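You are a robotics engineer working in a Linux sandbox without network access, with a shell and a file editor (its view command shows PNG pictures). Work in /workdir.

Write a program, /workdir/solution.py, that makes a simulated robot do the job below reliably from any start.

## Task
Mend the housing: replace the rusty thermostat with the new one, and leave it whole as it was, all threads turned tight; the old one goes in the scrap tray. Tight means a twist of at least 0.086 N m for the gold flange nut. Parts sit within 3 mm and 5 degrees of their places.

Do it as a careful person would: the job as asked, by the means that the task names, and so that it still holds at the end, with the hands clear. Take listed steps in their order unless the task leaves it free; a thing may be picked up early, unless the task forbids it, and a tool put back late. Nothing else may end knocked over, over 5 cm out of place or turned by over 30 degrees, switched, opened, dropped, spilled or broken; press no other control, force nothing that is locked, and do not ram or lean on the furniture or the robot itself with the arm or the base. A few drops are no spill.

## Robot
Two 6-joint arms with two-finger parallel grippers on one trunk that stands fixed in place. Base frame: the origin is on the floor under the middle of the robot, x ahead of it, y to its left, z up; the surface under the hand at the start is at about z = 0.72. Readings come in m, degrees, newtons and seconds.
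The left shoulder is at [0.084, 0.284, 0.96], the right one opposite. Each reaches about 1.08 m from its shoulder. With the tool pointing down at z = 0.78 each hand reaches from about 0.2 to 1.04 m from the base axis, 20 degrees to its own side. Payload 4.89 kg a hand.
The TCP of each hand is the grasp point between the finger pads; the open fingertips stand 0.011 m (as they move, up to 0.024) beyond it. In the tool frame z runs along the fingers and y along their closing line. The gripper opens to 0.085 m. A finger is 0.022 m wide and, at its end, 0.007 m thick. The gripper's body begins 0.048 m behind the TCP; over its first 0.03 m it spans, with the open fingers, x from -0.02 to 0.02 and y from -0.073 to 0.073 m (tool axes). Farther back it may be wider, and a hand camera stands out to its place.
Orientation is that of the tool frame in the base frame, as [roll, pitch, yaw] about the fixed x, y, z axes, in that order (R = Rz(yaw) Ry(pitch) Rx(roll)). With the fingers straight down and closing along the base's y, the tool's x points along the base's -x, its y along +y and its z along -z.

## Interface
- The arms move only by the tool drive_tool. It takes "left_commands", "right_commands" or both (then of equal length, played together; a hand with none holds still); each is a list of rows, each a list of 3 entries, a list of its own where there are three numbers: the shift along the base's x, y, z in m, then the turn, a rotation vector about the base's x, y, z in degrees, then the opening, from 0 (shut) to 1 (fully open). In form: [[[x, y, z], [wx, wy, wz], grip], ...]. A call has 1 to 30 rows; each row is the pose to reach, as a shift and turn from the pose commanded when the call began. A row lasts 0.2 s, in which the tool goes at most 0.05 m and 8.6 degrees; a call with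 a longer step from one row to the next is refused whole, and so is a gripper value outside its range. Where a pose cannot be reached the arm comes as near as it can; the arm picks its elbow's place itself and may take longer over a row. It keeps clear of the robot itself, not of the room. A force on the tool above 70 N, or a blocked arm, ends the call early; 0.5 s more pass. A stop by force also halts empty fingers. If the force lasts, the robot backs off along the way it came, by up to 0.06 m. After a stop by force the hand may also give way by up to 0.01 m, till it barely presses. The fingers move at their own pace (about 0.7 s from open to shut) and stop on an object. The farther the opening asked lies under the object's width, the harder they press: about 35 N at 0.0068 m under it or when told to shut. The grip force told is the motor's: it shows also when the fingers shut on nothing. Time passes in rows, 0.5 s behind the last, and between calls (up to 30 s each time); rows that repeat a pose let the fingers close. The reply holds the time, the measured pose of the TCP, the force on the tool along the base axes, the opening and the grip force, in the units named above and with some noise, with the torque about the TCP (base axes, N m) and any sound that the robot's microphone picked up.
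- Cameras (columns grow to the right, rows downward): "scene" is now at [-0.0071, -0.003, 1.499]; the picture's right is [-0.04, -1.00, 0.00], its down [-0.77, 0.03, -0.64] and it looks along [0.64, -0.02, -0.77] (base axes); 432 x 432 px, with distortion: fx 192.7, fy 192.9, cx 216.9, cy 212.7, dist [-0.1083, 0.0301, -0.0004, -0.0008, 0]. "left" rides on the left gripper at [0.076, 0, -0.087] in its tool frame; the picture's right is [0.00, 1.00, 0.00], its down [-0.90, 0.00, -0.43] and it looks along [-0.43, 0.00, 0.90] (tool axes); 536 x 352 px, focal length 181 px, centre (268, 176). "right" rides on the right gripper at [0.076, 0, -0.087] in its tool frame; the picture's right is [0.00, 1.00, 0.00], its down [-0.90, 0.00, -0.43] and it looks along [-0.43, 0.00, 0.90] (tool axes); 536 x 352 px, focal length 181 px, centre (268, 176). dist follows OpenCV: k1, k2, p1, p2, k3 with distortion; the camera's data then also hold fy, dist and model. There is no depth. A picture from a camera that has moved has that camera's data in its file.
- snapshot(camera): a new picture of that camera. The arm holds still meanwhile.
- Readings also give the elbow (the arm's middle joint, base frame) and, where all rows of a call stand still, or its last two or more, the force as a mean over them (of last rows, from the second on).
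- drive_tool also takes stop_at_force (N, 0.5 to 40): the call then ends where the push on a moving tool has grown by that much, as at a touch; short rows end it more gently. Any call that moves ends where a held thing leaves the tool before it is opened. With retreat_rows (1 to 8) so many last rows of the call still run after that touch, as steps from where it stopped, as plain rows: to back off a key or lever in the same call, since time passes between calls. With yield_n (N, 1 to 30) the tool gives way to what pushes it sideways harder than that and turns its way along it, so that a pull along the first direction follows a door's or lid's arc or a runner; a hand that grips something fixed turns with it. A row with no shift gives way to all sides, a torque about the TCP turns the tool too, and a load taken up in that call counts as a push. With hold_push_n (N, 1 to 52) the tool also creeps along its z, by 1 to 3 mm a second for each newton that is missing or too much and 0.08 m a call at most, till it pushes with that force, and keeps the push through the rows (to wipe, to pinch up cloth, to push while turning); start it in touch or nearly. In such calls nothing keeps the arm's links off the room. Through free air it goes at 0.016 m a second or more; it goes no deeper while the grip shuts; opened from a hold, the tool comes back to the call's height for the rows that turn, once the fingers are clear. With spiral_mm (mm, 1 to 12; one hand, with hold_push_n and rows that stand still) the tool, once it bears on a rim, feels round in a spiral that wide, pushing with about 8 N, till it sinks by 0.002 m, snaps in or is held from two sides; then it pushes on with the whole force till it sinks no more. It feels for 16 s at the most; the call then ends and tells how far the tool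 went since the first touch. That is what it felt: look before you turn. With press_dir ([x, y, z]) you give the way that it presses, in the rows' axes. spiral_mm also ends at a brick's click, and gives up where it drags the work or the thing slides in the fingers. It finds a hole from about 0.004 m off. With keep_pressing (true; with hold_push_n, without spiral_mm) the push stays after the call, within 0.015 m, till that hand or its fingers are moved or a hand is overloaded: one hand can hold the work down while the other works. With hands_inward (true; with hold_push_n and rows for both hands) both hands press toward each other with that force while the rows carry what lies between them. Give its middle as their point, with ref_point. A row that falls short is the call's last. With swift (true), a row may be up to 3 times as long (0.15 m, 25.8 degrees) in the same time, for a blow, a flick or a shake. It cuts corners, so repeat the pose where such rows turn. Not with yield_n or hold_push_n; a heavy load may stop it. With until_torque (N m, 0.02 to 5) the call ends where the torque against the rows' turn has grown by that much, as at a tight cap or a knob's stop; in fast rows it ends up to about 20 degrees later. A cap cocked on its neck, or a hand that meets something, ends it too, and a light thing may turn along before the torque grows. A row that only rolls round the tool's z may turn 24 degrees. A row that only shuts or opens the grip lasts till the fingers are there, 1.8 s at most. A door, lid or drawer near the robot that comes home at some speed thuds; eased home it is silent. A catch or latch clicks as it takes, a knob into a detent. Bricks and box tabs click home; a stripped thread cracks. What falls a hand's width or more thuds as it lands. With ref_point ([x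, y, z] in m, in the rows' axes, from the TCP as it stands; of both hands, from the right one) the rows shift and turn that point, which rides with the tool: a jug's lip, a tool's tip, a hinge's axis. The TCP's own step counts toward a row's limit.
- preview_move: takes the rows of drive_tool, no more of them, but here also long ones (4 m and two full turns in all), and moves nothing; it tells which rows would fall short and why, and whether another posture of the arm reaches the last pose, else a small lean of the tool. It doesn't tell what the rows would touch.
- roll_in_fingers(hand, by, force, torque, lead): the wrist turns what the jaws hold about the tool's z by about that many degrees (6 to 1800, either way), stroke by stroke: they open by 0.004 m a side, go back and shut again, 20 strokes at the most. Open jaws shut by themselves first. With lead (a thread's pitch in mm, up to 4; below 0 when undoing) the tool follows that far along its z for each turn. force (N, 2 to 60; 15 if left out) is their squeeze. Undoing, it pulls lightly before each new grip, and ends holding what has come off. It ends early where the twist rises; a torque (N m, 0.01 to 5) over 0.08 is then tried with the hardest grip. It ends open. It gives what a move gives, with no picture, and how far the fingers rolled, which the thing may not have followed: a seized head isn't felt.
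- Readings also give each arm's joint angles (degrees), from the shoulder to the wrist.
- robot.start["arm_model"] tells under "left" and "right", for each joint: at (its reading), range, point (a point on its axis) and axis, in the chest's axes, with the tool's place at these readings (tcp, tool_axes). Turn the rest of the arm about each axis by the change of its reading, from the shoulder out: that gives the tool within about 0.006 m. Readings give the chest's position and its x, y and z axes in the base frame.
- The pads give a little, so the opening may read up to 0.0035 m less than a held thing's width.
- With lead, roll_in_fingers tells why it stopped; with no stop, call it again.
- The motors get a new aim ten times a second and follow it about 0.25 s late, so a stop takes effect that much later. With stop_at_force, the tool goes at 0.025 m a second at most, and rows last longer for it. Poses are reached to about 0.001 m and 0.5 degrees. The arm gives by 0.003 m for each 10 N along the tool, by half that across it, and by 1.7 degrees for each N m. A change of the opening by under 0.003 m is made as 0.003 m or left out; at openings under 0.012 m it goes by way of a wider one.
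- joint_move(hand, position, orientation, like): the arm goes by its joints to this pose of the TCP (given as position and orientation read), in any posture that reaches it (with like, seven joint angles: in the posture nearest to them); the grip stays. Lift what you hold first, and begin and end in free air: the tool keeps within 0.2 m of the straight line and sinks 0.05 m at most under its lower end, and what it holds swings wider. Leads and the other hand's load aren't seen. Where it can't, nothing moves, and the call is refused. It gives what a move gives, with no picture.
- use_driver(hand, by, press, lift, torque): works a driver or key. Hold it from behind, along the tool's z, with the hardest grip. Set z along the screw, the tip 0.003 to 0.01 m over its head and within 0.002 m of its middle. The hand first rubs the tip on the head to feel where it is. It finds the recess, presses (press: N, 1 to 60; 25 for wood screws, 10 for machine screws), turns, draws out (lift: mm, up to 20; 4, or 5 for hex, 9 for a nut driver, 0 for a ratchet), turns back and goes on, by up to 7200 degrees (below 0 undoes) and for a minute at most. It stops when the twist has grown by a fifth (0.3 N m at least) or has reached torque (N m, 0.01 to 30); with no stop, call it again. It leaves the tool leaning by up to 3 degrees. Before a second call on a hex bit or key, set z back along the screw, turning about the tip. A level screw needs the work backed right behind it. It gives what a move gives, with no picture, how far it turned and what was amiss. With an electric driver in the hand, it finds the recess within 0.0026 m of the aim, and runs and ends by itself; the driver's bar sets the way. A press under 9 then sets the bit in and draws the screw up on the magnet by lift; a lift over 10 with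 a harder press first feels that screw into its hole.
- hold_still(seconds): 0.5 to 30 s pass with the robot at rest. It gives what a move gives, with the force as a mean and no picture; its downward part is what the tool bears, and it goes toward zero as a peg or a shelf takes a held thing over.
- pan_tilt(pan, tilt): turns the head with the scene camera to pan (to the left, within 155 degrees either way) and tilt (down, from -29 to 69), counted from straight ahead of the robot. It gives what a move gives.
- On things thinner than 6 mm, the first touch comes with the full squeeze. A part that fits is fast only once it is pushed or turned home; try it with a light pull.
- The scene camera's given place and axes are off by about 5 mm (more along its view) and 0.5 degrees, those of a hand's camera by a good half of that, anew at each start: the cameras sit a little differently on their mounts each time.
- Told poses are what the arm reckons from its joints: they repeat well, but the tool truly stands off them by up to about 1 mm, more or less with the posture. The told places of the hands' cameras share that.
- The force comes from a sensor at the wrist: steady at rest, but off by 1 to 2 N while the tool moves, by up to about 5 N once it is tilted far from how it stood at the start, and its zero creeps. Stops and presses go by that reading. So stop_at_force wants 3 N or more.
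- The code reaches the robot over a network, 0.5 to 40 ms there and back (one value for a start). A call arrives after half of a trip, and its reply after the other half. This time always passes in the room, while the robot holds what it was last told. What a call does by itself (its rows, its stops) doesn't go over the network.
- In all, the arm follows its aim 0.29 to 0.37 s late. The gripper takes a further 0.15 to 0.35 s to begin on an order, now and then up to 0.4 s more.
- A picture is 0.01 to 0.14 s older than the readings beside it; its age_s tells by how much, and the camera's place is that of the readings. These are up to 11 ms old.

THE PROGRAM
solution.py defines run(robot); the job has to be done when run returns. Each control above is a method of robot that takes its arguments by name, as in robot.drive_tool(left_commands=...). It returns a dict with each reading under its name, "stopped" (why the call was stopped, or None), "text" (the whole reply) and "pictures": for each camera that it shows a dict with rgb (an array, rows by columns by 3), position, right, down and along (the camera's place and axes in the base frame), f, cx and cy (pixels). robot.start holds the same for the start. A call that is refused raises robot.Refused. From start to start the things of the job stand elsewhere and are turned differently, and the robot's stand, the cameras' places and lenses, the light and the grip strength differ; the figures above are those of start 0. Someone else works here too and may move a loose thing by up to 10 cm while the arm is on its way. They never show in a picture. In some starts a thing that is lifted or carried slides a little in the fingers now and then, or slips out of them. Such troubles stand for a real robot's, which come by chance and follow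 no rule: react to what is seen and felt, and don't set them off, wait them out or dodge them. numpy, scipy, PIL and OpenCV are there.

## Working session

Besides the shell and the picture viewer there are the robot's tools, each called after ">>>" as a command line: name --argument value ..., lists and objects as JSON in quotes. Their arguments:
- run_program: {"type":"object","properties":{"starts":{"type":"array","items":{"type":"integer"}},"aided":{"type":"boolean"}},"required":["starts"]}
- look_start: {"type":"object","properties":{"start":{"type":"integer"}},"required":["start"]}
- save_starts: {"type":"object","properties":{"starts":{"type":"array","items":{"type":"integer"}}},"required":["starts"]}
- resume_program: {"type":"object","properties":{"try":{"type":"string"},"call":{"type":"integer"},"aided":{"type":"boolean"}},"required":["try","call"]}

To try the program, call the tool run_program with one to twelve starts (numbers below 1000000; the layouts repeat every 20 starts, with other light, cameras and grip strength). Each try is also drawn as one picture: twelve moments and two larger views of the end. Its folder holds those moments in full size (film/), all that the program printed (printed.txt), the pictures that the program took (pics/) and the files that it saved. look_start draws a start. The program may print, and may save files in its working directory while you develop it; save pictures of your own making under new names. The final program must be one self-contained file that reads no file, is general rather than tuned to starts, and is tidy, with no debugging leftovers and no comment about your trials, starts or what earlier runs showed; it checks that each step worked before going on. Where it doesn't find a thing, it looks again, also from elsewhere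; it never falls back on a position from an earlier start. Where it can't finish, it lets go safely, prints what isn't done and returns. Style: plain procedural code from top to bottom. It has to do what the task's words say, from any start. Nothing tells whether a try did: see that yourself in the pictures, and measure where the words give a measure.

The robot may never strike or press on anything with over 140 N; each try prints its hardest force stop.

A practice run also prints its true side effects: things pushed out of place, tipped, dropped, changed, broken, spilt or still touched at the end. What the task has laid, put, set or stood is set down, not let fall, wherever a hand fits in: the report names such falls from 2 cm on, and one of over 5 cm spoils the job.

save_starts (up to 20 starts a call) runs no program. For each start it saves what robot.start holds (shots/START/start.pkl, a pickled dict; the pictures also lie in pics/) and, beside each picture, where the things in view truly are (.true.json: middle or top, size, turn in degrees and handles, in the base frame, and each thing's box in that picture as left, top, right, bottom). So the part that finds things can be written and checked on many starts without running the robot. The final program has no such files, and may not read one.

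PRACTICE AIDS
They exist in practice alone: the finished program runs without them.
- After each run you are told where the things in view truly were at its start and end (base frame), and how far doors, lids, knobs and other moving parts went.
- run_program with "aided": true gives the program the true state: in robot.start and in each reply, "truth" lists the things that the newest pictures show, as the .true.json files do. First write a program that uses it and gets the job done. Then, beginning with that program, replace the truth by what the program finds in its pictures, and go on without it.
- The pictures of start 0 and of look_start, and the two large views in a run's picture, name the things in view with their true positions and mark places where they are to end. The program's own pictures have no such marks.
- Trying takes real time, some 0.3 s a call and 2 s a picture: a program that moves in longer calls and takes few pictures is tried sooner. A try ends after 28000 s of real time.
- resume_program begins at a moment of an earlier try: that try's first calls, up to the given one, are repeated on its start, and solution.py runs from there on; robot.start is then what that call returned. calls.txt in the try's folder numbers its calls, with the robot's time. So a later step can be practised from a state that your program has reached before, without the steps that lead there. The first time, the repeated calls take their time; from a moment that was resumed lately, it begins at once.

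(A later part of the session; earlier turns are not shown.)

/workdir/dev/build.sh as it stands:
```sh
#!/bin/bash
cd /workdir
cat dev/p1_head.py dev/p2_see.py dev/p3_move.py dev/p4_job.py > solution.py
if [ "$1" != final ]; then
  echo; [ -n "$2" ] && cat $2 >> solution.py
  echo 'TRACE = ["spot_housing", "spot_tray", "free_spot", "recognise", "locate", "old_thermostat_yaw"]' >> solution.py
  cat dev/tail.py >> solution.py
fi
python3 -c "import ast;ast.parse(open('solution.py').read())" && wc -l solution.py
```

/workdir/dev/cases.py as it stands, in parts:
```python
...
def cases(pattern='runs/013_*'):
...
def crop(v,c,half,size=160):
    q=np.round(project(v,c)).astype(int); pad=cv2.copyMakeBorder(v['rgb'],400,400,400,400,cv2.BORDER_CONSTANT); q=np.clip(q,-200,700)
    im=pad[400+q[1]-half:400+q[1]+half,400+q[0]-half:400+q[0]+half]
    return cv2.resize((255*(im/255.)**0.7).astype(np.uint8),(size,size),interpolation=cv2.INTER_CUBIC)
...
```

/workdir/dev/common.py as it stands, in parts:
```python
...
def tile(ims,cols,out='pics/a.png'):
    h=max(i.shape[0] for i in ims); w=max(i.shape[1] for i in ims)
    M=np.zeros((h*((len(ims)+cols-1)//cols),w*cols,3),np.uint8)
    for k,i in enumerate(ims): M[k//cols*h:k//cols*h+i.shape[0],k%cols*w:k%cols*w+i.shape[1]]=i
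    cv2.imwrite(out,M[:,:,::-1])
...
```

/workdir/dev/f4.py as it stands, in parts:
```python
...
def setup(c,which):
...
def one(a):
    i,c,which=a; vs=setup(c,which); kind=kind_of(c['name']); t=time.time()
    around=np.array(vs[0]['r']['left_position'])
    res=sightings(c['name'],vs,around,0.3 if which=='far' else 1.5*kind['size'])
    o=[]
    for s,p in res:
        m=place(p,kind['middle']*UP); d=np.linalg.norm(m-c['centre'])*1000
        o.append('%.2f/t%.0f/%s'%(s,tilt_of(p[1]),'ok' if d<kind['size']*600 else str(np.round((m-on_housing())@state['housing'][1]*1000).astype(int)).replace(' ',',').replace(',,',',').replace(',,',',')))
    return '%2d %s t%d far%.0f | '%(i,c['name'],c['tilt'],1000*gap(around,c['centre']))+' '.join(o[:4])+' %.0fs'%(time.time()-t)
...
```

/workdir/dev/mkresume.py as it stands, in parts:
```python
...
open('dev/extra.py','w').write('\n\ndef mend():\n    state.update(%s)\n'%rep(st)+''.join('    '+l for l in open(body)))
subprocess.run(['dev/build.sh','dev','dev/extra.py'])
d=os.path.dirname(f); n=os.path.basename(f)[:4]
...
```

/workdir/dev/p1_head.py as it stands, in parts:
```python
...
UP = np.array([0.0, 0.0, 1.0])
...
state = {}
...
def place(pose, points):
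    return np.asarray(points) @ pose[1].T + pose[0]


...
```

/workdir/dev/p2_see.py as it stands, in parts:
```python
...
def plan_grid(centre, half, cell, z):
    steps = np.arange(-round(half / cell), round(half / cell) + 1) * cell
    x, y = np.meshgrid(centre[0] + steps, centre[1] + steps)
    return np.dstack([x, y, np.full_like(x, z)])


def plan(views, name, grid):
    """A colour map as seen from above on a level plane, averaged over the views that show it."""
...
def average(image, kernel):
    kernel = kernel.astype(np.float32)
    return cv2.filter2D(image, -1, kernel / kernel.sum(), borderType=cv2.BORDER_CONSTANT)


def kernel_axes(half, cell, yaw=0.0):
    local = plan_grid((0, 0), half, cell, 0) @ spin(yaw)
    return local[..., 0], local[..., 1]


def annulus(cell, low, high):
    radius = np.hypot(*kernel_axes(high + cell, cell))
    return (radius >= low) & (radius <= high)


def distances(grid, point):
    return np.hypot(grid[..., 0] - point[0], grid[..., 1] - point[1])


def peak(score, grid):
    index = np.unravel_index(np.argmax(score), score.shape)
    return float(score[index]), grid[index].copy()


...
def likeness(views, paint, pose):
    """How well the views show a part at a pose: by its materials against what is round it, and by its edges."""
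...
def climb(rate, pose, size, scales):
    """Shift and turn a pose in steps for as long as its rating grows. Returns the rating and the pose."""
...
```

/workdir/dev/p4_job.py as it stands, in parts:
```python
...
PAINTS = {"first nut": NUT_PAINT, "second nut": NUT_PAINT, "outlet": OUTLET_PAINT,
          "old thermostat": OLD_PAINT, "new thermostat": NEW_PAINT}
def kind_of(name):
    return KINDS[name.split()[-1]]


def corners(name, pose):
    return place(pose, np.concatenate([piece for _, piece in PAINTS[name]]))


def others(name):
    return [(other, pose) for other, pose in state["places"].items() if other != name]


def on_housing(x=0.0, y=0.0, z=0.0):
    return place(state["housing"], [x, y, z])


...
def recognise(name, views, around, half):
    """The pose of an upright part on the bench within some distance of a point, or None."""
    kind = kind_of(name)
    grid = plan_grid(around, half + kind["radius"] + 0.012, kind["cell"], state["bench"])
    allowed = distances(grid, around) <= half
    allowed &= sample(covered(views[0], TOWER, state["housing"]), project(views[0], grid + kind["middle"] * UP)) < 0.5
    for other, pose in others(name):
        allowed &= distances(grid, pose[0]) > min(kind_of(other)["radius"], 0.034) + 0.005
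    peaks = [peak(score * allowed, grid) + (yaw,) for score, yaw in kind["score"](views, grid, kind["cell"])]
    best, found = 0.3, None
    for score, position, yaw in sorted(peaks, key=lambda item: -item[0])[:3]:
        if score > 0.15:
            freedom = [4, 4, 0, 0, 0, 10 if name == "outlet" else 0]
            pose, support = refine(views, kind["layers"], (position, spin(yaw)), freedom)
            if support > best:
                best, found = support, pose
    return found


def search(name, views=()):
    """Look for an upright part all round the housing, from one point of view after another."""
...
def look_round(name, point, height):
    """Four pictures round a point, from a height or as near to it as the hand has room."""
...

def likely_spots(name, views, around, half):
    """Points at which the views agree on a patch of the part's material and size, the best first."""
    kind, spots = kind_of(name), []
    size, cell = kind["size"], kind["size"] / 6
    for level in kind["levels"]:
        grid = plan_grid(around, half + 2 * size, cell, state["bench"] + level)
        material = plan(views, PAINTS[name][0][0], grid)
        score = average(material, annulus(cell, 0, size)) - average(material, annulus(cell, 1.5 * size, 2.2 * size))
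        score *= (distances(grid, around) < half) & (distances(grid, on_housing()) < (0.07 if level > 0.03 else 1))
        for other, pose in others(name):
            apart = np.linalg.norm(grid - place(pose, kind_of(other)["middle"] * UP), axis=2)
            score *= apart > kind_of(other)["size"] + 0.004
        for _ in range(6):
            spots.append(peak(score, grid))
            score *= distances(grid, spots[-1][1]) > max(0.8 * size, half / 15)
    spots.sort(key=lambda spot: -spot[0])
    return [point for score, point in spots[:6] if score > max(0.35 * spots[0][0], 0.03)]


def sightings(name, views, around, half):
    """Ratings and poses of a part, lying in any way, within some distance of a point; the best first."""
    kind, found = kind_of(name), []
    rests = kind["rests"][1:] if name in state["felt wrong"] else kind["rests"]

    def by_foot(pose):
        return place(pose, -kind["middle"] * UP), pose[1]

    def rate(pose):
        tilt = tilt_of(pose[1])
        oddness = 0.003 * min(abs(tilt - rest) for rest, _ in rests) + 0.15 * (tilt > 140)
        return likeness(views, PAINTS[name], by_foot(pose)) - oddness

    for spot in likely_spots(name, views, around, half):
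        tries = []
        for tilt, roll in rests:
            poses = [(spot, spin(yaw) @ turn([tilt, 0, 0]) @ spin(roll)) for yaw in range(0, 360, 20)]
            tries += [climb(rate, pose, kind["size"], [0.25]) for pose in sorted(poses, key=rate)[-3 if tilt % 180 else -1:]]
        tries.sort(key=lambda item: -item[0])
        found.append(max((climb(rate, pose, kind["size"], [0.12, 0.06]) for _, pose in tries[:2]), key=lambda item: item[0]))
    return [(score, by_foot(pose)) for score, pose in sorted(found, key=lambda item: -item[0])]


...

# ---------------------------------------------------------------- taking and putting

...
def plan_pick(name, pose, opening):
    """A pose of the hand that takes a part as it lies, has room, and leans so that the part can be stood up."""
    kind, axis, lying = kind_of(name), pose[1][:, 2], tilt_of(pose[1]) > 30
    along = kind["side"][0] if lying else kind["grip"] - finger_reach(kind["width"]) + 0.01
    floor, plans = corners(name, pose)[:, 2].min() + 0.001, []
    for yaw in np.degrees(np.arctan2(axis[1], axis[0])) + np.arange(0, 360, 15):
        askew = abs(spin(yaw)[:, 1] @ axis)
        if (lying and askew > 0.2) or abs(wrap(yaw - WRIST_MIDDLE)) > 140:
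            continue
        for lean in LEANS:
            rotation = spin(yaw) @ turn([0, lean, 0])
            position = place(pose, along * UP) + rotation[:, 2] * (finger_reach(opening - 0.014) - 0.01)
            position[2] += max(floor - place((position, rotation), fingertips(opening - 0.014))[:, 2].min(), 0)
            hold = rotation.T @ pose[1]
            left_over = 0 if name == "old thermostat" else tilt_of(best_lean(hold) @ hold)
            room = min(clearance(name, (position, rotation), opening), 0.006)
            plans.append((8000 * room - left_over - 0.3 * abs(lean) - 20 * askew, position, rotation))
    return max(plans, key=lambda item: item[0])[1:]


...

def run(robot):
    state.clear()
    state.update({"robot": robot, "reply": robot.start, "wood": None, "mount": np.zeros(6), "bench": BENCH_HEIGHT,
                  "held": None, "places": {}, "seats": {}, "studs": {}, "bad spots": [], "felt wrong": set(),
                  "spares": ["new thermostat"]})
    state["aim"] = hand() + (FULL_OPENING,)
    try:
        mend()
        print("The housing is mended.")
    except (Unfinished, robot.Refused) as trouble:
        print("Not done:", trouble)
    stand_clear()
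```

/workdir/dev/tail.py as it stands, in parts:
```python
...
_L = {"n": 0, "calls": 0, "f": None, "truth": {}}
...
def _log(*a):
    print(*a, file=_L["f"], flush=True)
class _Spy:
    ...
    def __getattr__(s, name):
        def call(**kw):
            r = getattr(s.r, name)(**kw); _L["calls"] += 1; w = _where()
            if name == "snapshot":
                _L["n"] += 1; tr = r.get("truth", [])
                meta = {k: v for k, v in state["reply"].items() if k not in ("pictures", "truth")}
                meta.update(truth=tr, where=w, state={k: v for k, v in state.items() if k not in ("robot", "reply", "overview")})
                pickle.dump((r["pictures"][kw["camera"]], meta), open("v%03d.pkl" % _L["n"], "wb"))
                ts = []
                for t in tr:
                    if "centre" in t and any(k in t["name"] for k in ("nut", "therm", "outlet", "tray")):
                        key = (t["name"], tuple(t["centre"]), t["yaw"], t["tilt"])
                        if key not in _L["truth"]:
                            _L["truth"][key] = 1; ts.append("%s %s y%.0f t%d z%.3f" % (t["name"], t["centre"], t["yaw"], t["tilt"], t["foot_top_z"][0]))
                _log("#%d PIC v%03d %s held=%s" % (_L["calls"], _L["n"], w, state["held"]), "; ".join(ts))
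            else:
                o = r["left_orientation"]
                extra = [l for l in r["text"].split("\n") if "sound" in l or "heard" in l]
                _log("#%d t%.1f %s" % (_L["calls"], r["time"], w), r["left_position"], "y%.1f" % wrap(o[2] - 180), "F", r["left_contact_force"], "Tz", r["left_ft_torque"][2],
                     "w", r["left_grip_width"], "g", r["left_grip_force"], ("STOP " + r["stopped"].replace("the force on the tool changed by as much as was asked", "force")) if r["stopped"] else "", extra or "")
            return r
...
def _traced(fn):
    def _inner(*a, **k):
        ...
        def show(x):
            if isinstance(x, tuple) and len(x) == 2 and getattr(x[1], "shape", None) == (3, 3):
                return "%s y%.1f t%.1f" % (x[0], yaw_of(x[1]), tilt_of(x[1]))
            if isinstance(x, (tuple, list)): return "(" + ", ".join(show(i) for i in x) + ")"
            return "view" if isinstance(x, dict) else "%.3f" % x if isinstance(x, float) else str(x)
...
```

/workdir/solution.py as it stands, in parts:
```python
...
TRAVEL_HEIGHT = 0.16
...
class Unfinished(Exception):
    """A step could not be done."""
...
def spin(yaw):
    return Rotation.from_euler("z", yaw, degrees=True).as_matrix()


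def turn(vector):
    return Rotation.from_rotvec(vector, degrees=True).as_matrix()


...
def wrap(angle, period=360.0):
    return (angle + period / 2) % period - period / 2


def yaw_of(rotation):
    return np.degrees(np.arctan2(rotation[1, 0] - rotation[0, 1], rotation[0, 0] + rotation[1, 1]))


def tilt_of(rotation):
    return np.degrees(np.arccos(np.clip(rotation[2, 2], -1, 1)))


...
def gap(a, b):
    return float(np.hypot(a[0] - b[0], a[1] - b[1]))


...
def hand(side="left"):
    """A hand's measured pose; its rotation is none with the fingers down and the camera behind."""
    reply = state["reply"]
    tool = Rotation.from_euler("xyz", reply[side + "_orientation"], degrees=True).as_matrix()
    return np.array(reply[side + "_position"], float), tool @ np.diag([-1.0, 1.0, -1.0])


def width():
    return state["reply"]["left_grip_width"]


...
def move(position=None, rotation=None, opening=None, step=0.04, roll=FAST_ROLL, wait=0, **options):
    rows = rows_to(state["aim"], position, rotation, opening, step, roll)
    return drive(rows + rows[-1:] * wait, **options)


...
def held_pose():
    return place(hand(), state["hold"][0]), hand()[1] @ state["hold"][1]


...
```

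```bash
cd /workdir && python3 - <<'E'
p=open('dev/p4_job.py').read()
p=p.replace('''        material = plan(views, PAINTS[name][0][0], grid)
        score = average(material, annulus(cell, 0, size)) - average(material, annulus(cell, 1.5 * size, 2.2 * size))
''','''        score = patchiness(plan(views, PAINTS[name][0][0], grid), cell, size)
''')
open('dev/p4_job.py','w').write(p)
p=open('dev/p2_see.py').read()
p=p.replace('''def distances(grid, point):''','''def patchiness(image, cell, size):
    """By how much a disc of this size outdoes its surroundings on both sides, in the direction where it does least."""
    around, sides = annulus(cell, 1.6 * size, 2.4 * size), []
    for yaw in range(0, 180, 15):
        sides.append(average(image, around & (np.abs(kernel_axes(2.4 * size + cell, cell, yaw)[0]) < 0.8 * size)))
    return average(image, annulus(cell, 0, size)) - np.max(sides, axis=0)


def distances(grid, point):''')
open('dev/p2_see.py','w').write(p)
E
cat > dev/f5.py <<'E'
from f4 import *
ims=[]
for i,c in enumerate(cases()):
    vs=setup(c,'far'); kind=kind_of(c['name']); around=np.array(vs[0]['r']['left_position'])
    sp=likely_spots(c['name'],vs,around,0.3)
    rank=[k for k,s in enumerate(sp) if np.linalg.norm(s-c['centre'])<kind['size']*0.9]
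    print(i,c['name'],len(sp),rank,end=' | ')
    if not rank or rank[0]>1:
        grid=plan_grid(c['centre'],0.15,kind['size']/6,c['centre'][2]); m=plan(vs,PAINTS[c['name']][0][0],grid)
        g=lambda a:cv2.resize(np.repeat((np.clip(a,0,1)*255).astype(np.uint8)[...,None],3,2),(300,300))
        ims+=[g(m),g(patchiness(m,kind['size']/6,kind['size'])*2)]+[crop(v,c['centre'],30,300) for v in vs[:3]]
if ims: tile(ims,5)
E
python3 dev/f5.py
```

```text
0 first nut 6 [2] | 1 second nut 6 [0] | 2 outlet 6 [0, 3] | 3 first nut 6 [3] | 4 second nut 6 [] | 5 outlet 6 [0, 5] | 6 first nut 6 [1] | 7 second nut 6 [] | 8 outlet 6 [1] | 9 first nut 6 [0] | 10 second nut 6 [0] | 11 old thermostat 3 [0] | 12 new thermostat 1 [] | 13 outlet 6 [0, 5] | 14 first nut 5 [0] | 15 second nut 6 [0] | 16 outlet 6 [0, 2, 3] | 17 first nut 6 [3] | 18 second nut 6 [3] | 19 outlet 6 [0] | 20 first nut 6 [0] | 21 second nut 6 [1] | 22 old thermostat 2 [0] | 23 new thermostat 2 [0] | 24 outlet 6 [0, 2] | 25 first nut 4 [0] | 26 second nut 6 [0] | 27 old thermostat 2 [0] | 28 new thermostat 5 [0, 4] | 29 outlet 6 [2] | 30 first nut 6 [0] | 31 second nut 6 [2] | 32 old thermostat 2 [0] | 33 new thermostat 2 [] | 34 outlet 6 [0, 2, 3] | 35 first nut 6 [0] | 36 second nut 6 [0] | 37 old thermostat 6 [0] | 38 new thermostat 6 [0] | 39 outlet 6 [0, 4] | 40 first nut 4 [0] | 41 second nut 6 [1] | 42 outlet 6 [0, 2] | 
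```

View /workdir/pics/a.png

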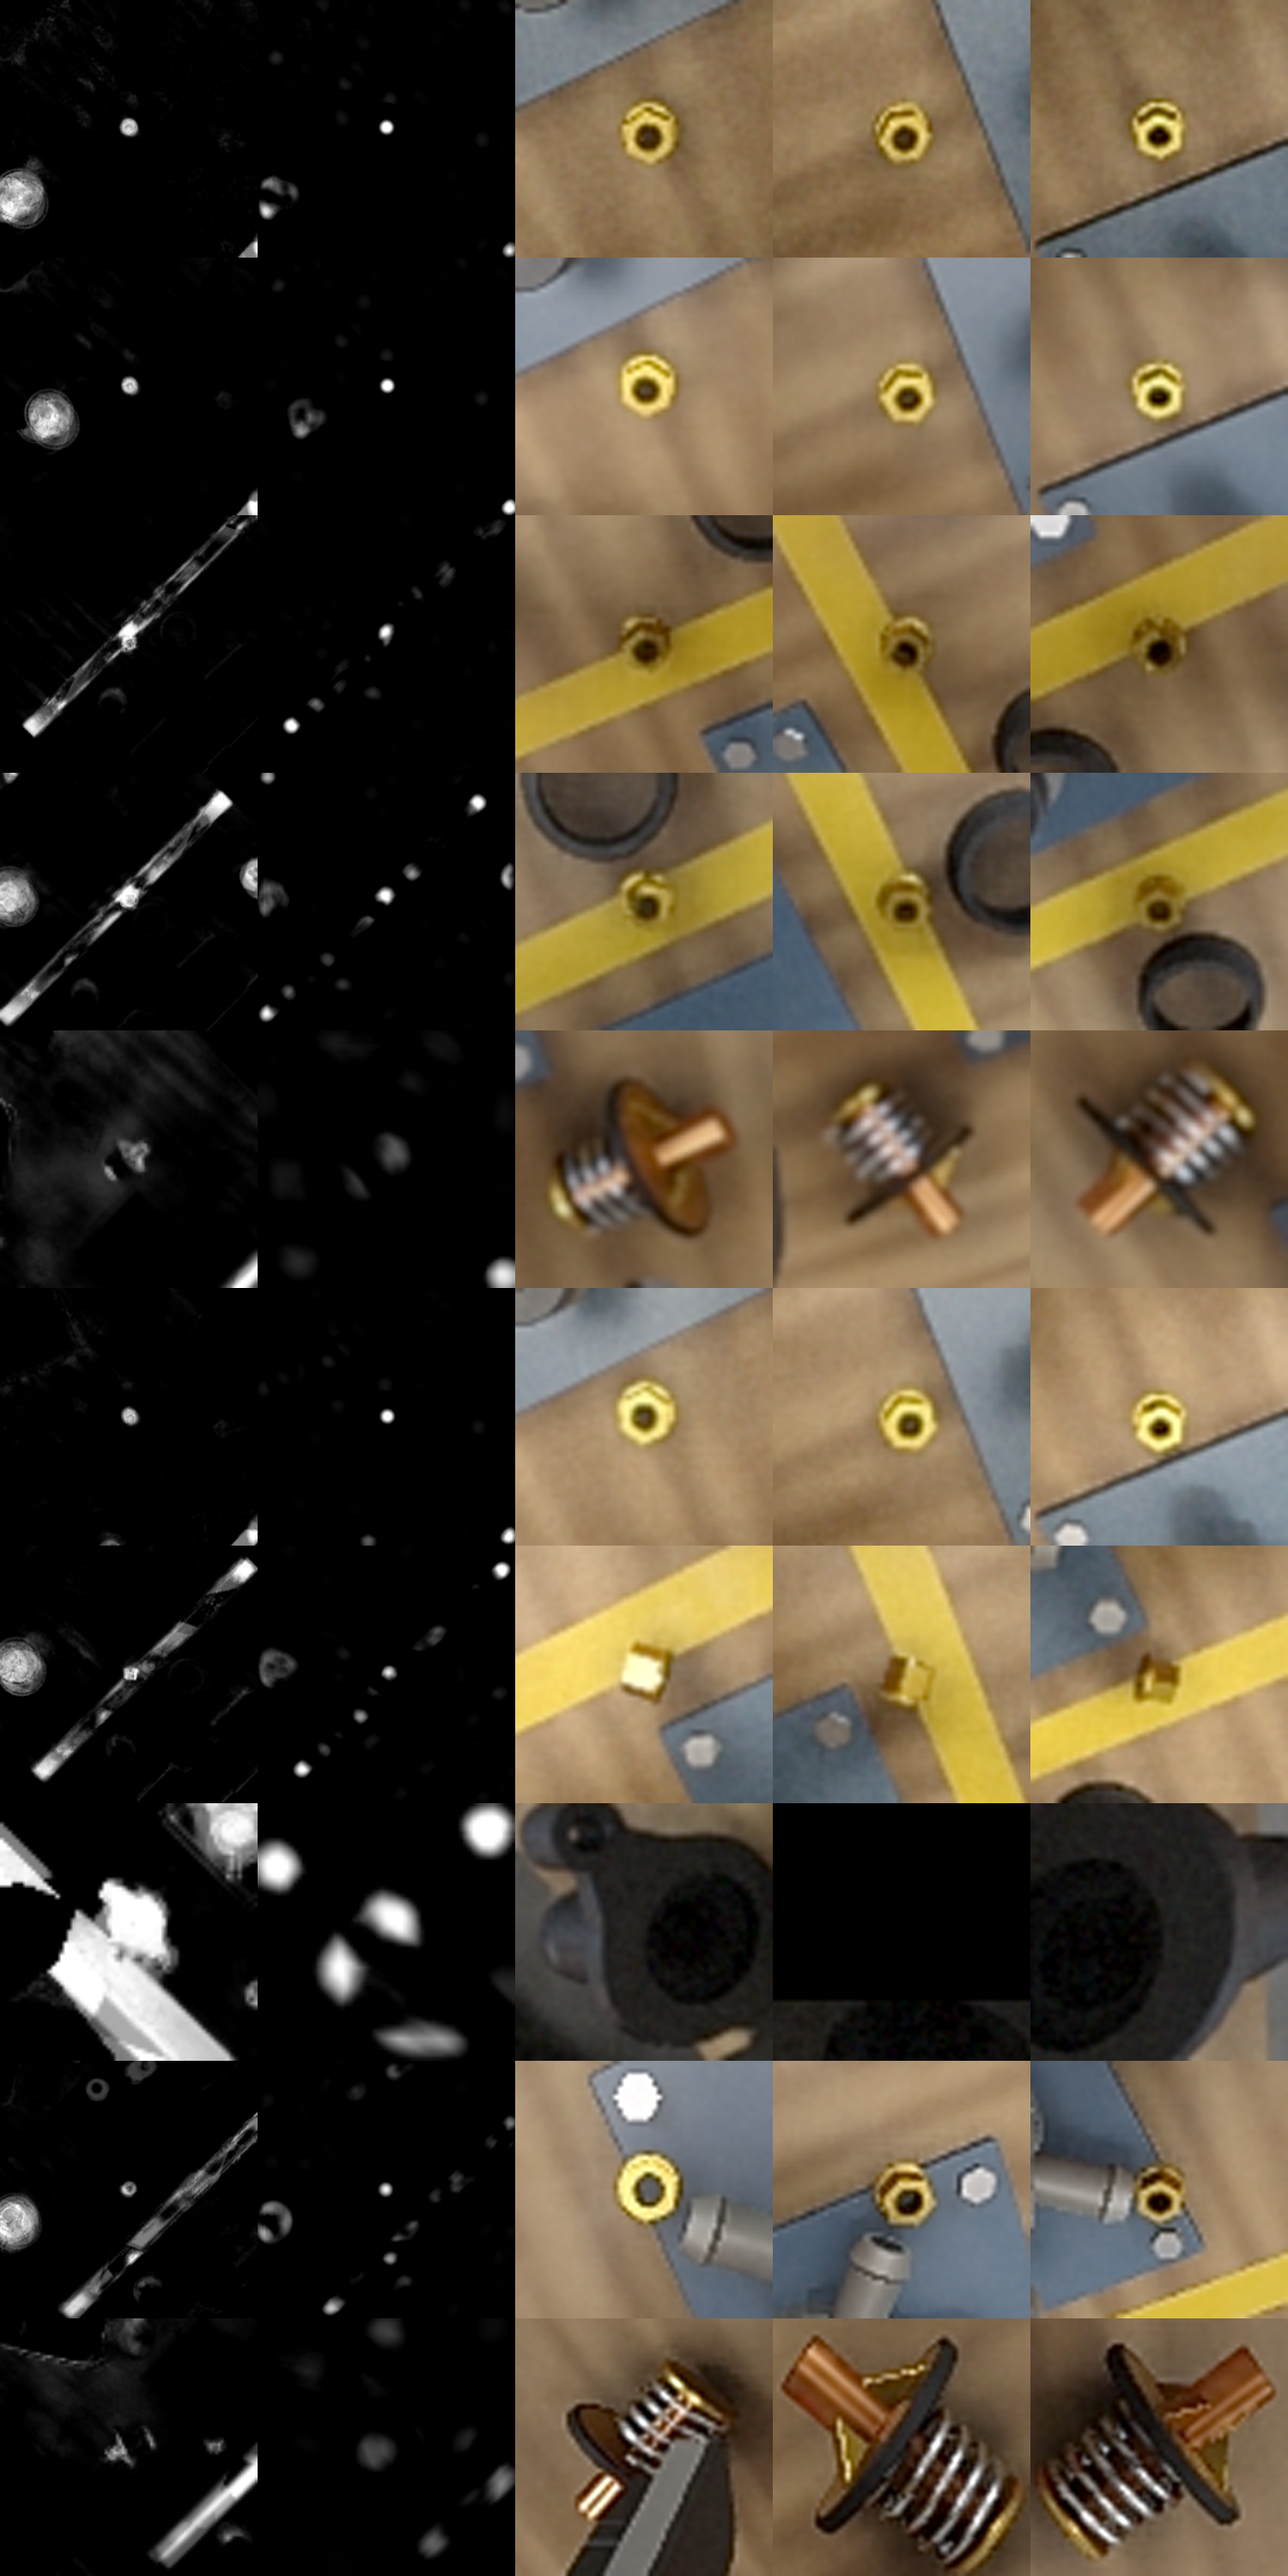

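```bash
cd /workdir && python3 - <<'E'
p=open('dev/p4_job.py').read()
old=p[p.index('def likely_spots('):p.index('def sightings(')]
new='''def likely_spots(name, views, around, half):
    """Points at which the views agree on a patch of the part's materials and size, the best first."""
    kind, spots = kind_of(name), []
    size, cell = kind["size"], kind["size"] / 6
    for level in kind["levels"]:
        grid = plan_grid(around, half + 3 * size, cell, state["bench"] + level)
        maps = {material: plan(views, material, grid) for material in dict(PAINTS[name])}
        score = patchiness(np.mean([maps[material] for material, _ in PAINTS[name]], axis=0), cell, size)
        score *= (distances(grid, around) < half) * np.exp(-distances(grid, around) / 0.2)
        score *= distances(grid, on_housing()) < (0.07 if level > 0.03 else 1)
        for other, pose in others(name):
            apart = np.linalg.norm(grid - place(pose, kind_of(other)["middle"] * UP), axis=2)
            score *= apart > kind_of(other)["size"] + 0.004
        for _ in range(8):
            spots.append(peak(score, grid))
            score *= distances(grid, spots[-1][1]) > max(0.8 * size, half / 15)
    spots.sort(key=lambda spot: -spot[0])
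    return [point for score, point in spots[:8] if score > max(0.2 * spots[0][0], 0.01)]


'''
open('dev/p4_job.py','w').write(p.replace(old,new))
E
python3 dev/f5.py; OMP_NUM_THREADS=1 python3 dev/f4.py far | cut -c1-110
```

```text
0 first nut 6 [0] | 1 second nut 8 [0] | 2 outlet 8 [0, 2] | 3 first nut 5 [0] | 4 second nut 8 [] | 5 outlet 8 [0, 3, 7] | 6 first nut 4 [0] | 7 second nut 7 [0] | 8 outlet 8 [0, 3, 4] | 9 first nut 3 [0] | 10 second nut 8 [0] | 11 old thermostat 4 [0] | 12 new thermostat 8 [0, 2] | 13 outlet 8 [0, 1, 5] | 14 first nut 4 [0] | 15 second nut 7 [0] | 16 outlet 6 [0, 1, 2] | 17 first nut 7 [0] | 18 second nut 8 [0] | 19 outlet 8 [0, 2, 7] | 20 first nut 3 [0] | 21 second nut 8 [0] | 22 old thermostat 3 [0, 1] | 23 new thermostat 6 [0, 1] | 24 outlet 8 [0, 2, 5] | 25 first nut 4 [0] | 26 second nut 8 [0] | 27 old thermostat 3 [0, 1] | 28 new thermostat 8 [0] | 29 outlet 8 [] | 30 first nut 5 [0] | 31 second nut 8 [0] | 32 old thermostat 5 [0, 1] | 33 new thermostat 8 [0, 5] | 34 outlet 8 [0, 1, 2] | 35 first nut 3 [0] | 36 second nut 8 [1] | 37 old thermostat 8 [0] | 38 new thermostat 8 [0] | 39 outlet 8 [0, 1] | 40 first nut 8 [0] | 41 second nut 8 [0] | 42 outlet 8 [0, 1, 2] | 
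Still running in the background as job /tmp/bash_jobs.1000/36d6a5c439ba (pid 4480).
```

```bash
tail -n +1 /tmp/bash_jobs.1000/36d6a5c439ba/stdout | cut -c1-110 | tail -42
```

```text
 1 second nut t0 far187 | 1.03/t0/ok 0.64/t96/[103,199,6] 0.50/t128/[,200,-110,11] 0.50/t107/[110,103,8] 19s
 2 outlet t109 far31 | 1.19/t105/ok 1.18/t106/ok 1.18/t106/ok 1.16/t106/ok 15s
 3 first nut t0 far31 | 1.41/t0/ok 0.46/t103/[-132,113,2] 0.45/t119/[35,25,84] 0.42/t34/[51,20,67] 12s
 4 second nut t0 far17 | 0.67/t105/[,200,-104,16] 0.62/t102/[106,50,4] 0.60/t106/[109,205,4] 0.59/t103/[,190,-
 5 outlet t0 far58 | 1.09/t0/ok 1.02/t0/ok 0.79/t0/ok 0.76/t0/ok 14s
 6 first nut t0 far38 | 1.39/t4/ok 0.49/t124/[51,20,65] 0.34/t110/[99,57,8] 0.30/t104/[31,29,84] 9s
 7 second nut t0 far24 | 0.86/t17/ok 0.71/t104/[,196,-102,16] 0.60/t106/[,104,-147,8] 0.56/t105/[108,202,3] 19
 8 outlet t109 far76 | 0.79/t107/ok 0.50/t109/[-82,161,4] 0.50/t108/ok 0.42/t110/[126,9,21] 14s
 9 first nut t0 far1 | 1.43/t0/ok 1.08/t5/[-50,1,79] 0.85/t0/[51,0,76] 9s
10 second nut t101 far134 | 1.06/t102/ok 0.70/t91/[101,200,8] 0.62/t110/[110,106,0] 0.60/t0/[-55,1,74] 20s
11 old thermostat t69 far73 | 1.39/t69/ok 1.34/t72/ok 1.00/t127/[-170,104,9] 0.98/t7/ok 6s
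12 new thermostat t69 far66 | 1.14/t69/ok 0.66/t139/[-40,112,27] 0.66/t124/ok 0.58/t69/[,192,-113,26] 13s
13 outlet t7 far43 | 1.05/t5/ok 1.03/t0/ok 0.86/t12/ok 0.51/t21/[,5,-2,66] 14s
14 first nut t0 far37 | 1.34/t0/ok 0.56/t96/[40,7,86] 0.34/t102/[101,197,8] 0.32/t104/[100,127,8] 9s
15 second nut t103 far17 | 1.18/t98/ok 0.70/t104/[111,107,-6] 0.70/t92/[101,200,6] 0.60/t104/[111,-75,0] 18s
16 outlet t0 far24 | 1.34/t0/ok 1.34/t0/ok 1.33/t0/ok 1.33/t1/ok 11s
17 first nut t0 far34 | 1.34/t0/ok 0.72/t122/[,99,-131,8] 0.50/t130/[34,25,86] 0.44/t126/[52,21,65] 16s
18 second nut t96 far35 | 1.04/t96/ok 0.64/t96/[,103,-127,8] 0.58/t94/[106,202,3] 0.54/t107/[109,106,2] 19s
19 outlet t0 far55 | 1.01/t0/ok 1.01/t0/ok 1.01/t1/ok 0.99/t0/ok 16s
20 first nut t0 far11 | 1.28/t0/ok 0.40/t103/[-171,-52,14] 0.35/t105/[102,111,8] 8s
21 second nut t0 far57 | 1.28/t4/ok 0.70/t96/[101,-99,-3] 0.61/t96/[106,208,0] 0.58/t103/[,195,-102,16] 20s
22 old thermostat t4 far58 | 1.31/t7/ok 1.30/t3/ok 1.16/t13/ok 5s
23 new thermostat t0 far55 | 1.60/t0/ok 1.59/t0/ok 1.58/t0/ok 1.57/t0/ok 11s
24 outlet t0 far56 | 1.28/t0/ok 1.27/t0/ok 0.91/t139/[,-2,106,-2] 0.68/t99/ok 14s
25 first nut t96 far67 | 1.07/t80/ok 0.47/t103/[-165,-76,17] 0.40/t96/[-180,-46,18] 0.32/t105/[100,97,10] 10s
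26 second nut t0 far147 | 1.18/t0/ok 0.68/t89/[101,199,8] 0.60/t108/[110,106,-1] 0.60/t86/[,104,-134,8] 19s
27 old thermostat t6 far63 | 1.37/t6/ok 1.37/t7/ok 1.35/t0/ok 5s
28 new thermostat t6 far6 | 1.58/t7/ok 1.57/t7/ok 1.56/t4/ok 1.54/t7/ok 14s
29 outlet t109 far176 | 0.75/t15/[,1,2,53] 0.74/t7/[-4,0,67] 0.73/t4/[-6,0,57] 0.67/t138/[-13,-12,35] 16s
30 first nut t0 far0 | 1.46/t0/ok 1.02/t1/[50,0,80] 1.01/t4/[51,0,79] 0.81/t4/[-50,-1,79] 15s
31 second nut t0 far56 | 1.29/t0/ok 0.60/t96/[103,200,6] 0.52/t96/[,104,-133,8] 0.51/t113/[111,105,5] 19s
32 old thermostat t69 far79 | 1.17/t68/ok 1.16/t68/ok 0.65/t0/[-123,32,21] 0.34/t125/[52,-5,83] 7s
33 new thermostat t69 far108 | 1.00/t69/ok 0.80/t0/[,1,0,56] 0.79/t4/[,1,1,57] 0.68/t70/[,195,-112,26] 13s
34 outlet t0 far68 | 1.36/t4/ok 1.35/t0/ok 1.35/t0/ok 1.33/t1/ok 14s
35 first nut t0 far18 | 1.32/t7/ok 0.35/t20/[34,31,88] 0.30/t103/[101,84,8] 7s
36 second nut t101 far187 | 1.00/t102/ok 0.66/t83/[101,200,7] 0.63/t75/[,-8,-228,12] 0.61/t97/[,106,-133,8] 19
37 old thermostat t94 far132 | 1.06/t92/ok 1.02/t92/ok 0.89/t125/ok 0.60/t131/[18,-2,31] 10s
38 new thermostat t0 far0 | 1.90/t2/ok 1.89/t1/ok 1.89/t0/ok 1.89/t0/ok 16s
39 outlet t0 far62 | 1.19/t0/ok 1.18/t0/ok 0.75/t1/ok 0.63/t15/ok 12s
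40 first nut t0 far59 | 1.34/t0/ok 0.81/t0/[-50,0,79] 0.46/t112/[57,-1,64] 0.46/t89/[-142,34,21] 20s
41 second nut t0 far59 | 1.24/t0/ok 0.74/t95/[102,200,7] 0.73/t0/[49,-1,79] 0.66/t105/[110,106,-2] 20s
42 outlet t109 far101 | 1.31/t106/ok 1.30/t107/ok 1.30/t107/ok 1.28/t106/ok 16s
```

```bash
cd /workdir && python3 - <<'E'
p=open('dev/p4_job.py').read()
old=p[p.index('def likely_spots('):p.index('# ---------------------------------------------------------------- taking and putting')]
new='''def vacant(name, points):
    """Which points are not taken up by one of the other parts."""
    return np.all([np.linalg.norm(points - middle_of(other, pose), axis=-1) > kind_of(other)["size"] + 0.004
                   for other, pose in others(name)], axis=0)


def likely_spots(name, views, around, half):
    """Points at which the views agree on a patch of the part's materials and size, the best first."""
    kind, spots = kind_of(name), []
    size, cell = kind["size"], kind["size"] / 6
    for level in kind["levels"]:
        grid = plan_grid(around, half + 3 * size, cell, state["bench"] + level)
        maps = {material: plan(views, material, grid) for material in dict(PAINTS[name])}
        score = patchiness(np.mean([maps[material] for material, _ in PAINTS[name]], axis=0), cell, size)
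        score *= (distances(grid, around) < half) * np.exp(-distances(grid, around) / 0.2)
        score *= vacant(name, grid) & (distances(grid, on_housing()) < (0.07 if level > 0.03 else 1))
        for _ in range(8):
            spots.append(peak(score, grid))
            score *= distances(grid, spots[-1][1]) > max(0.8 * size, half / 20)
    spots.sort(key=lambda spot: -spot[0])
    return [point for score, point in spots[:8] if score > max(0.2 * spots[0][0], 0.01)]


def sightings(name, views, around, half):
    """Ratings and poses of a part, lying in any way, within some distance of a point; the best first."""
    kind, found = kind_of(name), []
    rests = kind["rests"][1:] if name in state["felt wrong"] else kind["rests"]

    def by_foot(pose):
        return place(pose, -kind["middle"] * UP), pose[1]

    def rate(pose):
        tilt = tilt_of(pose[1])
        oddness = 0.003 * min(abs(tilt - rest) for rest, _ in rests) + 0.15 * (tilt > 140)
        return likeness(views, PAINTS[name], by_foot(pose)) - oddness

    for spot in likely_spots(name, views, around, half):
        tries = []
        for tilt, roll in rests:
            poses = sorted(((spot, spin(yaw) @ turn([tilt, 0, 0]) @ spin(roll)) for yaw in range(0, 360, 20)), key=rate)
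            tries += [climb(rate, pose, kind["size"], [0.25]) for pose in poses[-3 if tilt % 180 else -1:]]
        found += [climb(rate, pose, kind["size"], [0.12, 0.06]) for _, pose in best_first(tries)[:2]]
    return [(score, by_foot(pose)) for score, pose in best_first(found) if vacant(name, pose[0])]


def find_astray(name):
    """Look for a part where it was last, then all over the bench, and measure from close by how it lies."""
    size, visited, found = kind_of(name)["size"], [], [(0.7, None)]
    for around in [state["places"][name][0]] + [on_housing(*at) for at in ((-0.05, 0.12), (-0.22, 0.05), (0.1, 0))]:
        views = look_round(name, around, state["bench"] + TRAVEL_HEIGHT)
        for score, pose in sightings(name, views, around, 0.3)[:5]:
            middle = middle_of(name, pose)
            if score > 0.5 and found[0][0] < 0.9 and all(gap(middle, point) > size for point in visited):
                visited.append(middle)
                close = look_round(name, middle, corners(name, pose)[:, 2].max() + 0.045)
                found = best_first(found + sightings(name, close, middle, size + 0.012))
        if found[0][0] >= 0.9:
            break
    if found[0][1] is None:
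        raise Unfinished(f"the {name} is lost")
    state["felt wrong"].discard(name)
    state["places"][name] = found[0][1]
    return found[0][1]


'''
p=p.replace(old,new)
p=p.replace('''def others(name):''','''def middle_of(name, pose):
    return place(pose, kind_of(name)["middle"] * UP)


def others(name):''')
open('dev/p4_job.py','w').write(p)
p=open('dev/p2_see.py').read()
p=p.replace('''def peak(score, grid):''','''def best_first(rated):
    return sorted(rated, key=lambda item: -item[0])


def peak(score, grid):''')
open('dev/p2_see.py','w').write(p)
p=open('dev/p4_job.py').read()
p=p.replace('sorted(peaks, key=lambda item: -item[0])[:3]','best_first(peaks)[:3]').replace('''    spots.sort(key=lambda spot: -spot[0])
''','''    spots = best_first(spots)
''').replace('return max(plans, key=lambda item: item[0])[1:]','return best_first(plans)[0][1:]')
open('dev/p4_job.py','w').write(p)
b=open('dev/build.sh').read()
b=b.replace('"old_thermostat_yaw"]','"sightings", "plan_pick", "stands_free", "check_hold", "sits_at", "touch_down"]')
open('dev/build.sh','w').write(b)
t=open('dev/tail.py').read()
t=t.replace('''                return "%s y%.1f t%.1f" % (x[0], yaw_of(x[1]), tilt_of(x[1]))
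''','''                return "%s y%.1f t%.1f az%.0f" % (x[0], yaw_of(x[1]), tilt_of(x[1]), np.degrees(np.arctan2(x[1][1, 2], x[1][0, 2])))
            if isinstance(x, list): x = x[:3]
''')
t=t.replace('''"y%.1f" % wrap(o[2] - 180), "F"''','''"y%.1f" % wrap(o[2] - 180), ("lean%.0f" % tilt_of(Rotation.from_euler("xyz", o, degrees=True).as_matrix() @ np.diag([-1., 1, -1]))).replace("lean0", ""), "F"''')
t=t.replace('''def run(robot):
    _L["f"]''','''_real_look, _real_release, _real_lift = look, release, lift
def release():
    _real_release()
    if _L["aided"]: _real_look()
def lift():
    _real_lift()
    if _L["aided"]: _real_look()
def run(robot):
    _L["aided"] = "truth" in robot.start
    _L["f"]''')
open('dev/tail.py','w').write(t)
E
cat > dev/drops.py <<'E'


# ---- practice only: let parts fall on the way
_rng = {"g": None, "left": None, "for": None, "count": {}}
_plain_drive = drive
DROP = 0.4
def drive(rows, **options):
    if _rng["g"] is None:
        _rng["g"] = np.random.default_rng(int(abs(hand()[0][0]) * 1e4 + abs(hand("right")[0][1]) * 1e7))
    g = _rng["g"]
    if state["held"] != _rng["for"]:
        _rng["for"] = name = state["held"]
        _rng["left"] = None
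        if name and g.random() < DROP * (0.3 if _rng["count"].get(name) else 1):
            _rng["left"] = g.uniform(0.03, 0.2)
    if state["held"] and _rng["left"] is not None:
        at = state["aim"][0]
        for i, row in enumerate(rows):
            _rng["left"] -= np.linalg.norm(row[0] - at)
            at = row[0]
            if _rng["left"] < 0:
                name, _rng["left"], wide = state["held"], None, width() + 0.008
                _rng["count"][name] = 1
                state["held"] = None
                _log("   DROP", name, "at", row[0] - on_housing())
                _plain_drive(rows[:max(i - 1, 0)] + [(r[0], r[1], wide) for r in (rows + rows[-1:] * 3)[max(i - 1, 0):i + 3]])
                move(opening=0.0)
                state["places"][name] = held_pose()
                raise Astray
    return _plain_drive(rows, **options)
E
dev/build.sh dev && python3 -m pyflakes solution.py 2>/dev/null | head
```

```text
1432 solution.py
```

>>> run_program --starts '[37,38]' --aided true

```text
start 37: the program ran to its end; ended at 585 s after 253 calls; force stops 0; side effects: none; picture: runs/014_start37/film.png
truly, at the start (base frame, m): new thermostat middle [0.48, 0.042, 0.745], turned -145.0 degrees; coolant outlet middle [0.668, 0.006, 0.809], turned -135.0 degrees; gold flange nut middle [0.704, 0.042, 0.799], turned -135.0 degrees; gold flange nut middle [0.633, -0.029, 0.799], turned -135.0 degrees; scrap tray top [0.589, -0.165, 0.724], turned 50.0 degrees; piston middle [0.692, 0.199, 0.733], turned 135.0 degrees; leaflet middle [0.807, -0.276, 0.853], turned -128.0 degrees; inner pad middle [0.744, 0.252, 0.728], turned -45.0 degrees; dust boot middle [0.77, 0.115, 0.728], turned 135.0 degrees; outer pad middle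 [0.832, 0.163, 0.728], turned -43.0 degrees; scrap tray middle [0.589, -0.165, 0.735], turned 50.0 degrees; green box left front ear middle [0.82, 0.364, 0.721], turned to -0.0 degrees (shut 90.0, open 0.0); green box inner wall middle [0.872, 0.238, 0.721], turned to -0.0 degrees (shut 90.0, open 0.0); green box wall top middle [0.891, 0.257, 0.721], turned to -0.0 degrees (shut 90.0, open 0.0); grease tub middle [0.884, 0.066, 0.732], turned -135.0 degrees
truly, at the end (base frame, m): coolant outlet middle [0.668, 0.006, 0.809], turned -135.0 degrees; gold flange nut middle [0.704, 0.042, 0.799], turned -28.0 degrees; gold flange nut middle [0.633, -0.029, 0.799], turned -35.0 degrees; rusty thermostat middle [0.584, -0.162, 0.749], turned -135.0 degrees; scrap tray top [0.589, -0.165, 0.724], turned 50.0 degrees; dust boot middle [0.77, 0.115, 0.728], turned 135.0 degrees; piston middle [0.692, 0.199, 0.733], turned 135.0 degrees; outer pad middle [0.832, 0.163, 0.728], turned -43.0 degrees; grease tub middle [0.884, 0.066, 0.732], turned -135.0 degrees; inner pad middle [0.744, 0.252, 0.728], turned -45.0 degrees; scrap tray middle [0.589, -0.165, 0.735], turned 50.0 degrees; leaflet middle [0.807, -0.276, 0.853], turned -128.0 degrees; green box inner wall middle [0.872, 0.238, 0.721], turned to -0.0 degrees (shut 90.0, open 0.0); green box wall top middle [0.891, 0.257, 0.721], turned to -0.0 degrees (shut 90.0, open 0.0); green box front wall middle [0.91, 0.277, 0.721], turned to -0.0 degrees (shut 90.0, open 0.0); green box right front ear middle [0.998, 0.187, 0.721], turned to -0.0 degrees (shut 90.0, open 0.0)
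truly, parts that move: green box left front ear turns from 90 (shut) to 0 (open) degrees: -0 at the start, -0 to -0 on the way, -0 at the end; green box inner wall turns from 90 (shut) to 0 (open) degrees: -0 at the start, -0 to -0 on the way, -0 at the end; green box wall top turns from 90 (shut) to 0 (open) degrees: -0 at the start, -0 to -0 on the way, -0 at the end; green box front wall turns from 90 (shut) to 0 (open) degrees: -0 at the start, -0 to -0 on the way, -0 at the end; green box right front ear turns from 90 (shut) to 0 (open) degrees: -0 at the start, -0 to -0 on the way, -0 at the end
The housing is mended.
t 585.4 calls 253 pics 33

start 38: the program ran to its end; ended at 550 s after 248 calls; force stops 0; side effects: none; picture: runs/014_start38/film.png
truly, at the start (base frame, m): new thermostat middle [0.594, 0.069, 0.745], turned -100.0 degrees; coolant outlet middle [0.739, 0.077, 0.809], turned -135.0 degrees; gold flange nut middle [0.774, 0.112, 0.799], turned -135.0 degrees; gold flange nut middle [0.704, 0.042, 0.799], turned -135.0 degrees; scrap tray top [0.491, -0.065, 0.724], turned -96.0 degrees; scrap tray middle [0.491, -0.065, 0.735], turned -96.0 degrees; leaflet middle [0.774, -0.189, 0.853], turned -146.0 degrees; piston middle [0.762, 0.27, 0.733], turned 135.0 degrees; inner pad middle [0.815, 0.322, 0.728], turned -45.0 degrees; dust boot middle [0.841, 0.186, 0.728], turned 135.0 degrees
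truly, at the end (base frame, m): coolant outlet middle [0.739, 0.078, 0.809], turned -135.0 degrees; gold flange nut middle [0.774, 0.112, 0.799], turned -28.0 degrees; gold flange nut middle [0.704, 0.042, 0.799], turned -33.0 degrees; rusty thermostat middle [0.49, -0.066, 0.749], turned -135.0 degrees; scrap tray top [0.491, -0.065, 0.724], turned -96.0 degrees; dust boot middle [0.841, 0.186, 0.728], turned 135.0 degrees; piston middle [0.762, 0.27, 0.733], turned 135.0 degrees; outer pad middle [0.903, 0.234, 0.728], turned -43.0 degrees; grease tub middle [0.955, 0.137, 0.732], turned -135.0 degrees; inner pad middle [0.815, 0.322, 0.728], turned -45.0 degrees; leaflet middle [0.774, -0.189, 0.853], turned -146.0 degrees; green box inner wall middle [0.943, 0.309, 0.721], turned to -0.0 degrees (shut 90.0, open 0.0); green box wall top middle [0.962, 0.328, 0.721], turned to -0.0 degrees (shut 90.0, open 0.0); green box front wall middle [0.981, 0.348, 0.721], turned to -0.0 degrees (shut 90.0, open 0.0); green box right front ear middle [1.069, 0.258, 0.721], turned to -0.0 degrees (shut 90.0, open 0.0); scrap tray middle [0.491, -0.065, 0.735], turned -96.0 degrees
truly, parts that move: green box inner wall turns from 90 (shut) to 0 (open) degrees: -0 at the start, -0 to -0 on the way, -0 at the end; green box wall top turns from 90 (shut) to 0 (open) degrees: -0 at the start, -0 to -0 on the way, -0 at the end; green box left front ear turns from 90 (shut) to 0 (open) degrees: -0 at the start, -0 to -0 on the way, -0 at the end; green box front wall turns from 90 (shut) to 0 (open) degrees: -0 at the start, -0 to -0 on the way, -0 at the end; green box right front ear turns from 90 (shut) to 0 (open) degrees: -0 at the start, -0 to -0 on the way, -0 at the end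; green box left side turns from 90 (shut) to 0 (open) degrees: 0 at the start, 0 to 0 on the way, 0 at the end
The housing is mended.
t 549.5 calls 248 pics 31
```

```bash
cd /workdir && dev/build.sh dev dev/drops.py && cat > dev/story.py <<'E'
import sys,re
keep=('DROP','= sightings','= plan_pick','= stands_free','= sits_at','= touch_down','= check_hold','END')
for d in sys.argv[1:]:
    print('=====',d, open(d+'/printed.txt').read().replace('\n',' | ')[-300:])
    on=False
    for l in open(d+'/log.txt'):
        l=l.rstrip()
        if 'DROP' in l or 'left the tool' in l: print(l[:150]); continue
        m=re.search(r'PIC (v\d+) (\S*) held=(\w+ ?\w*)(.*)',l)
        if m and ('find_astray' in l or 'lift' in l and 'pick_up' in l or 'recover' in l) and m.group(4).strip(): print('    truth',m.group(1),m.group(4).replace('gold flange ','').replace('coolant ','').replace('thermostat','ts')[:230])
        if '= sightings' in l: print('  ',re.sub(r' y-?[\d.]+','',l[14:].split('), (')[0])[:110])
        if '= plan_pick' in l: print(l[:120])
        if ('= sits_at' in l or '= touch_down' in l or '= check_hold' in l) and 'False' in l: print(l)
        if 'pick_up ' in l and l.startswith('#') and ' g ' in l and float(l.split(' g ')[1].split()[0])>10: print('    ',re.sub(r'F \[.*?\] ','',l)[:130])
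E
```

```text
1462 solution.py
```

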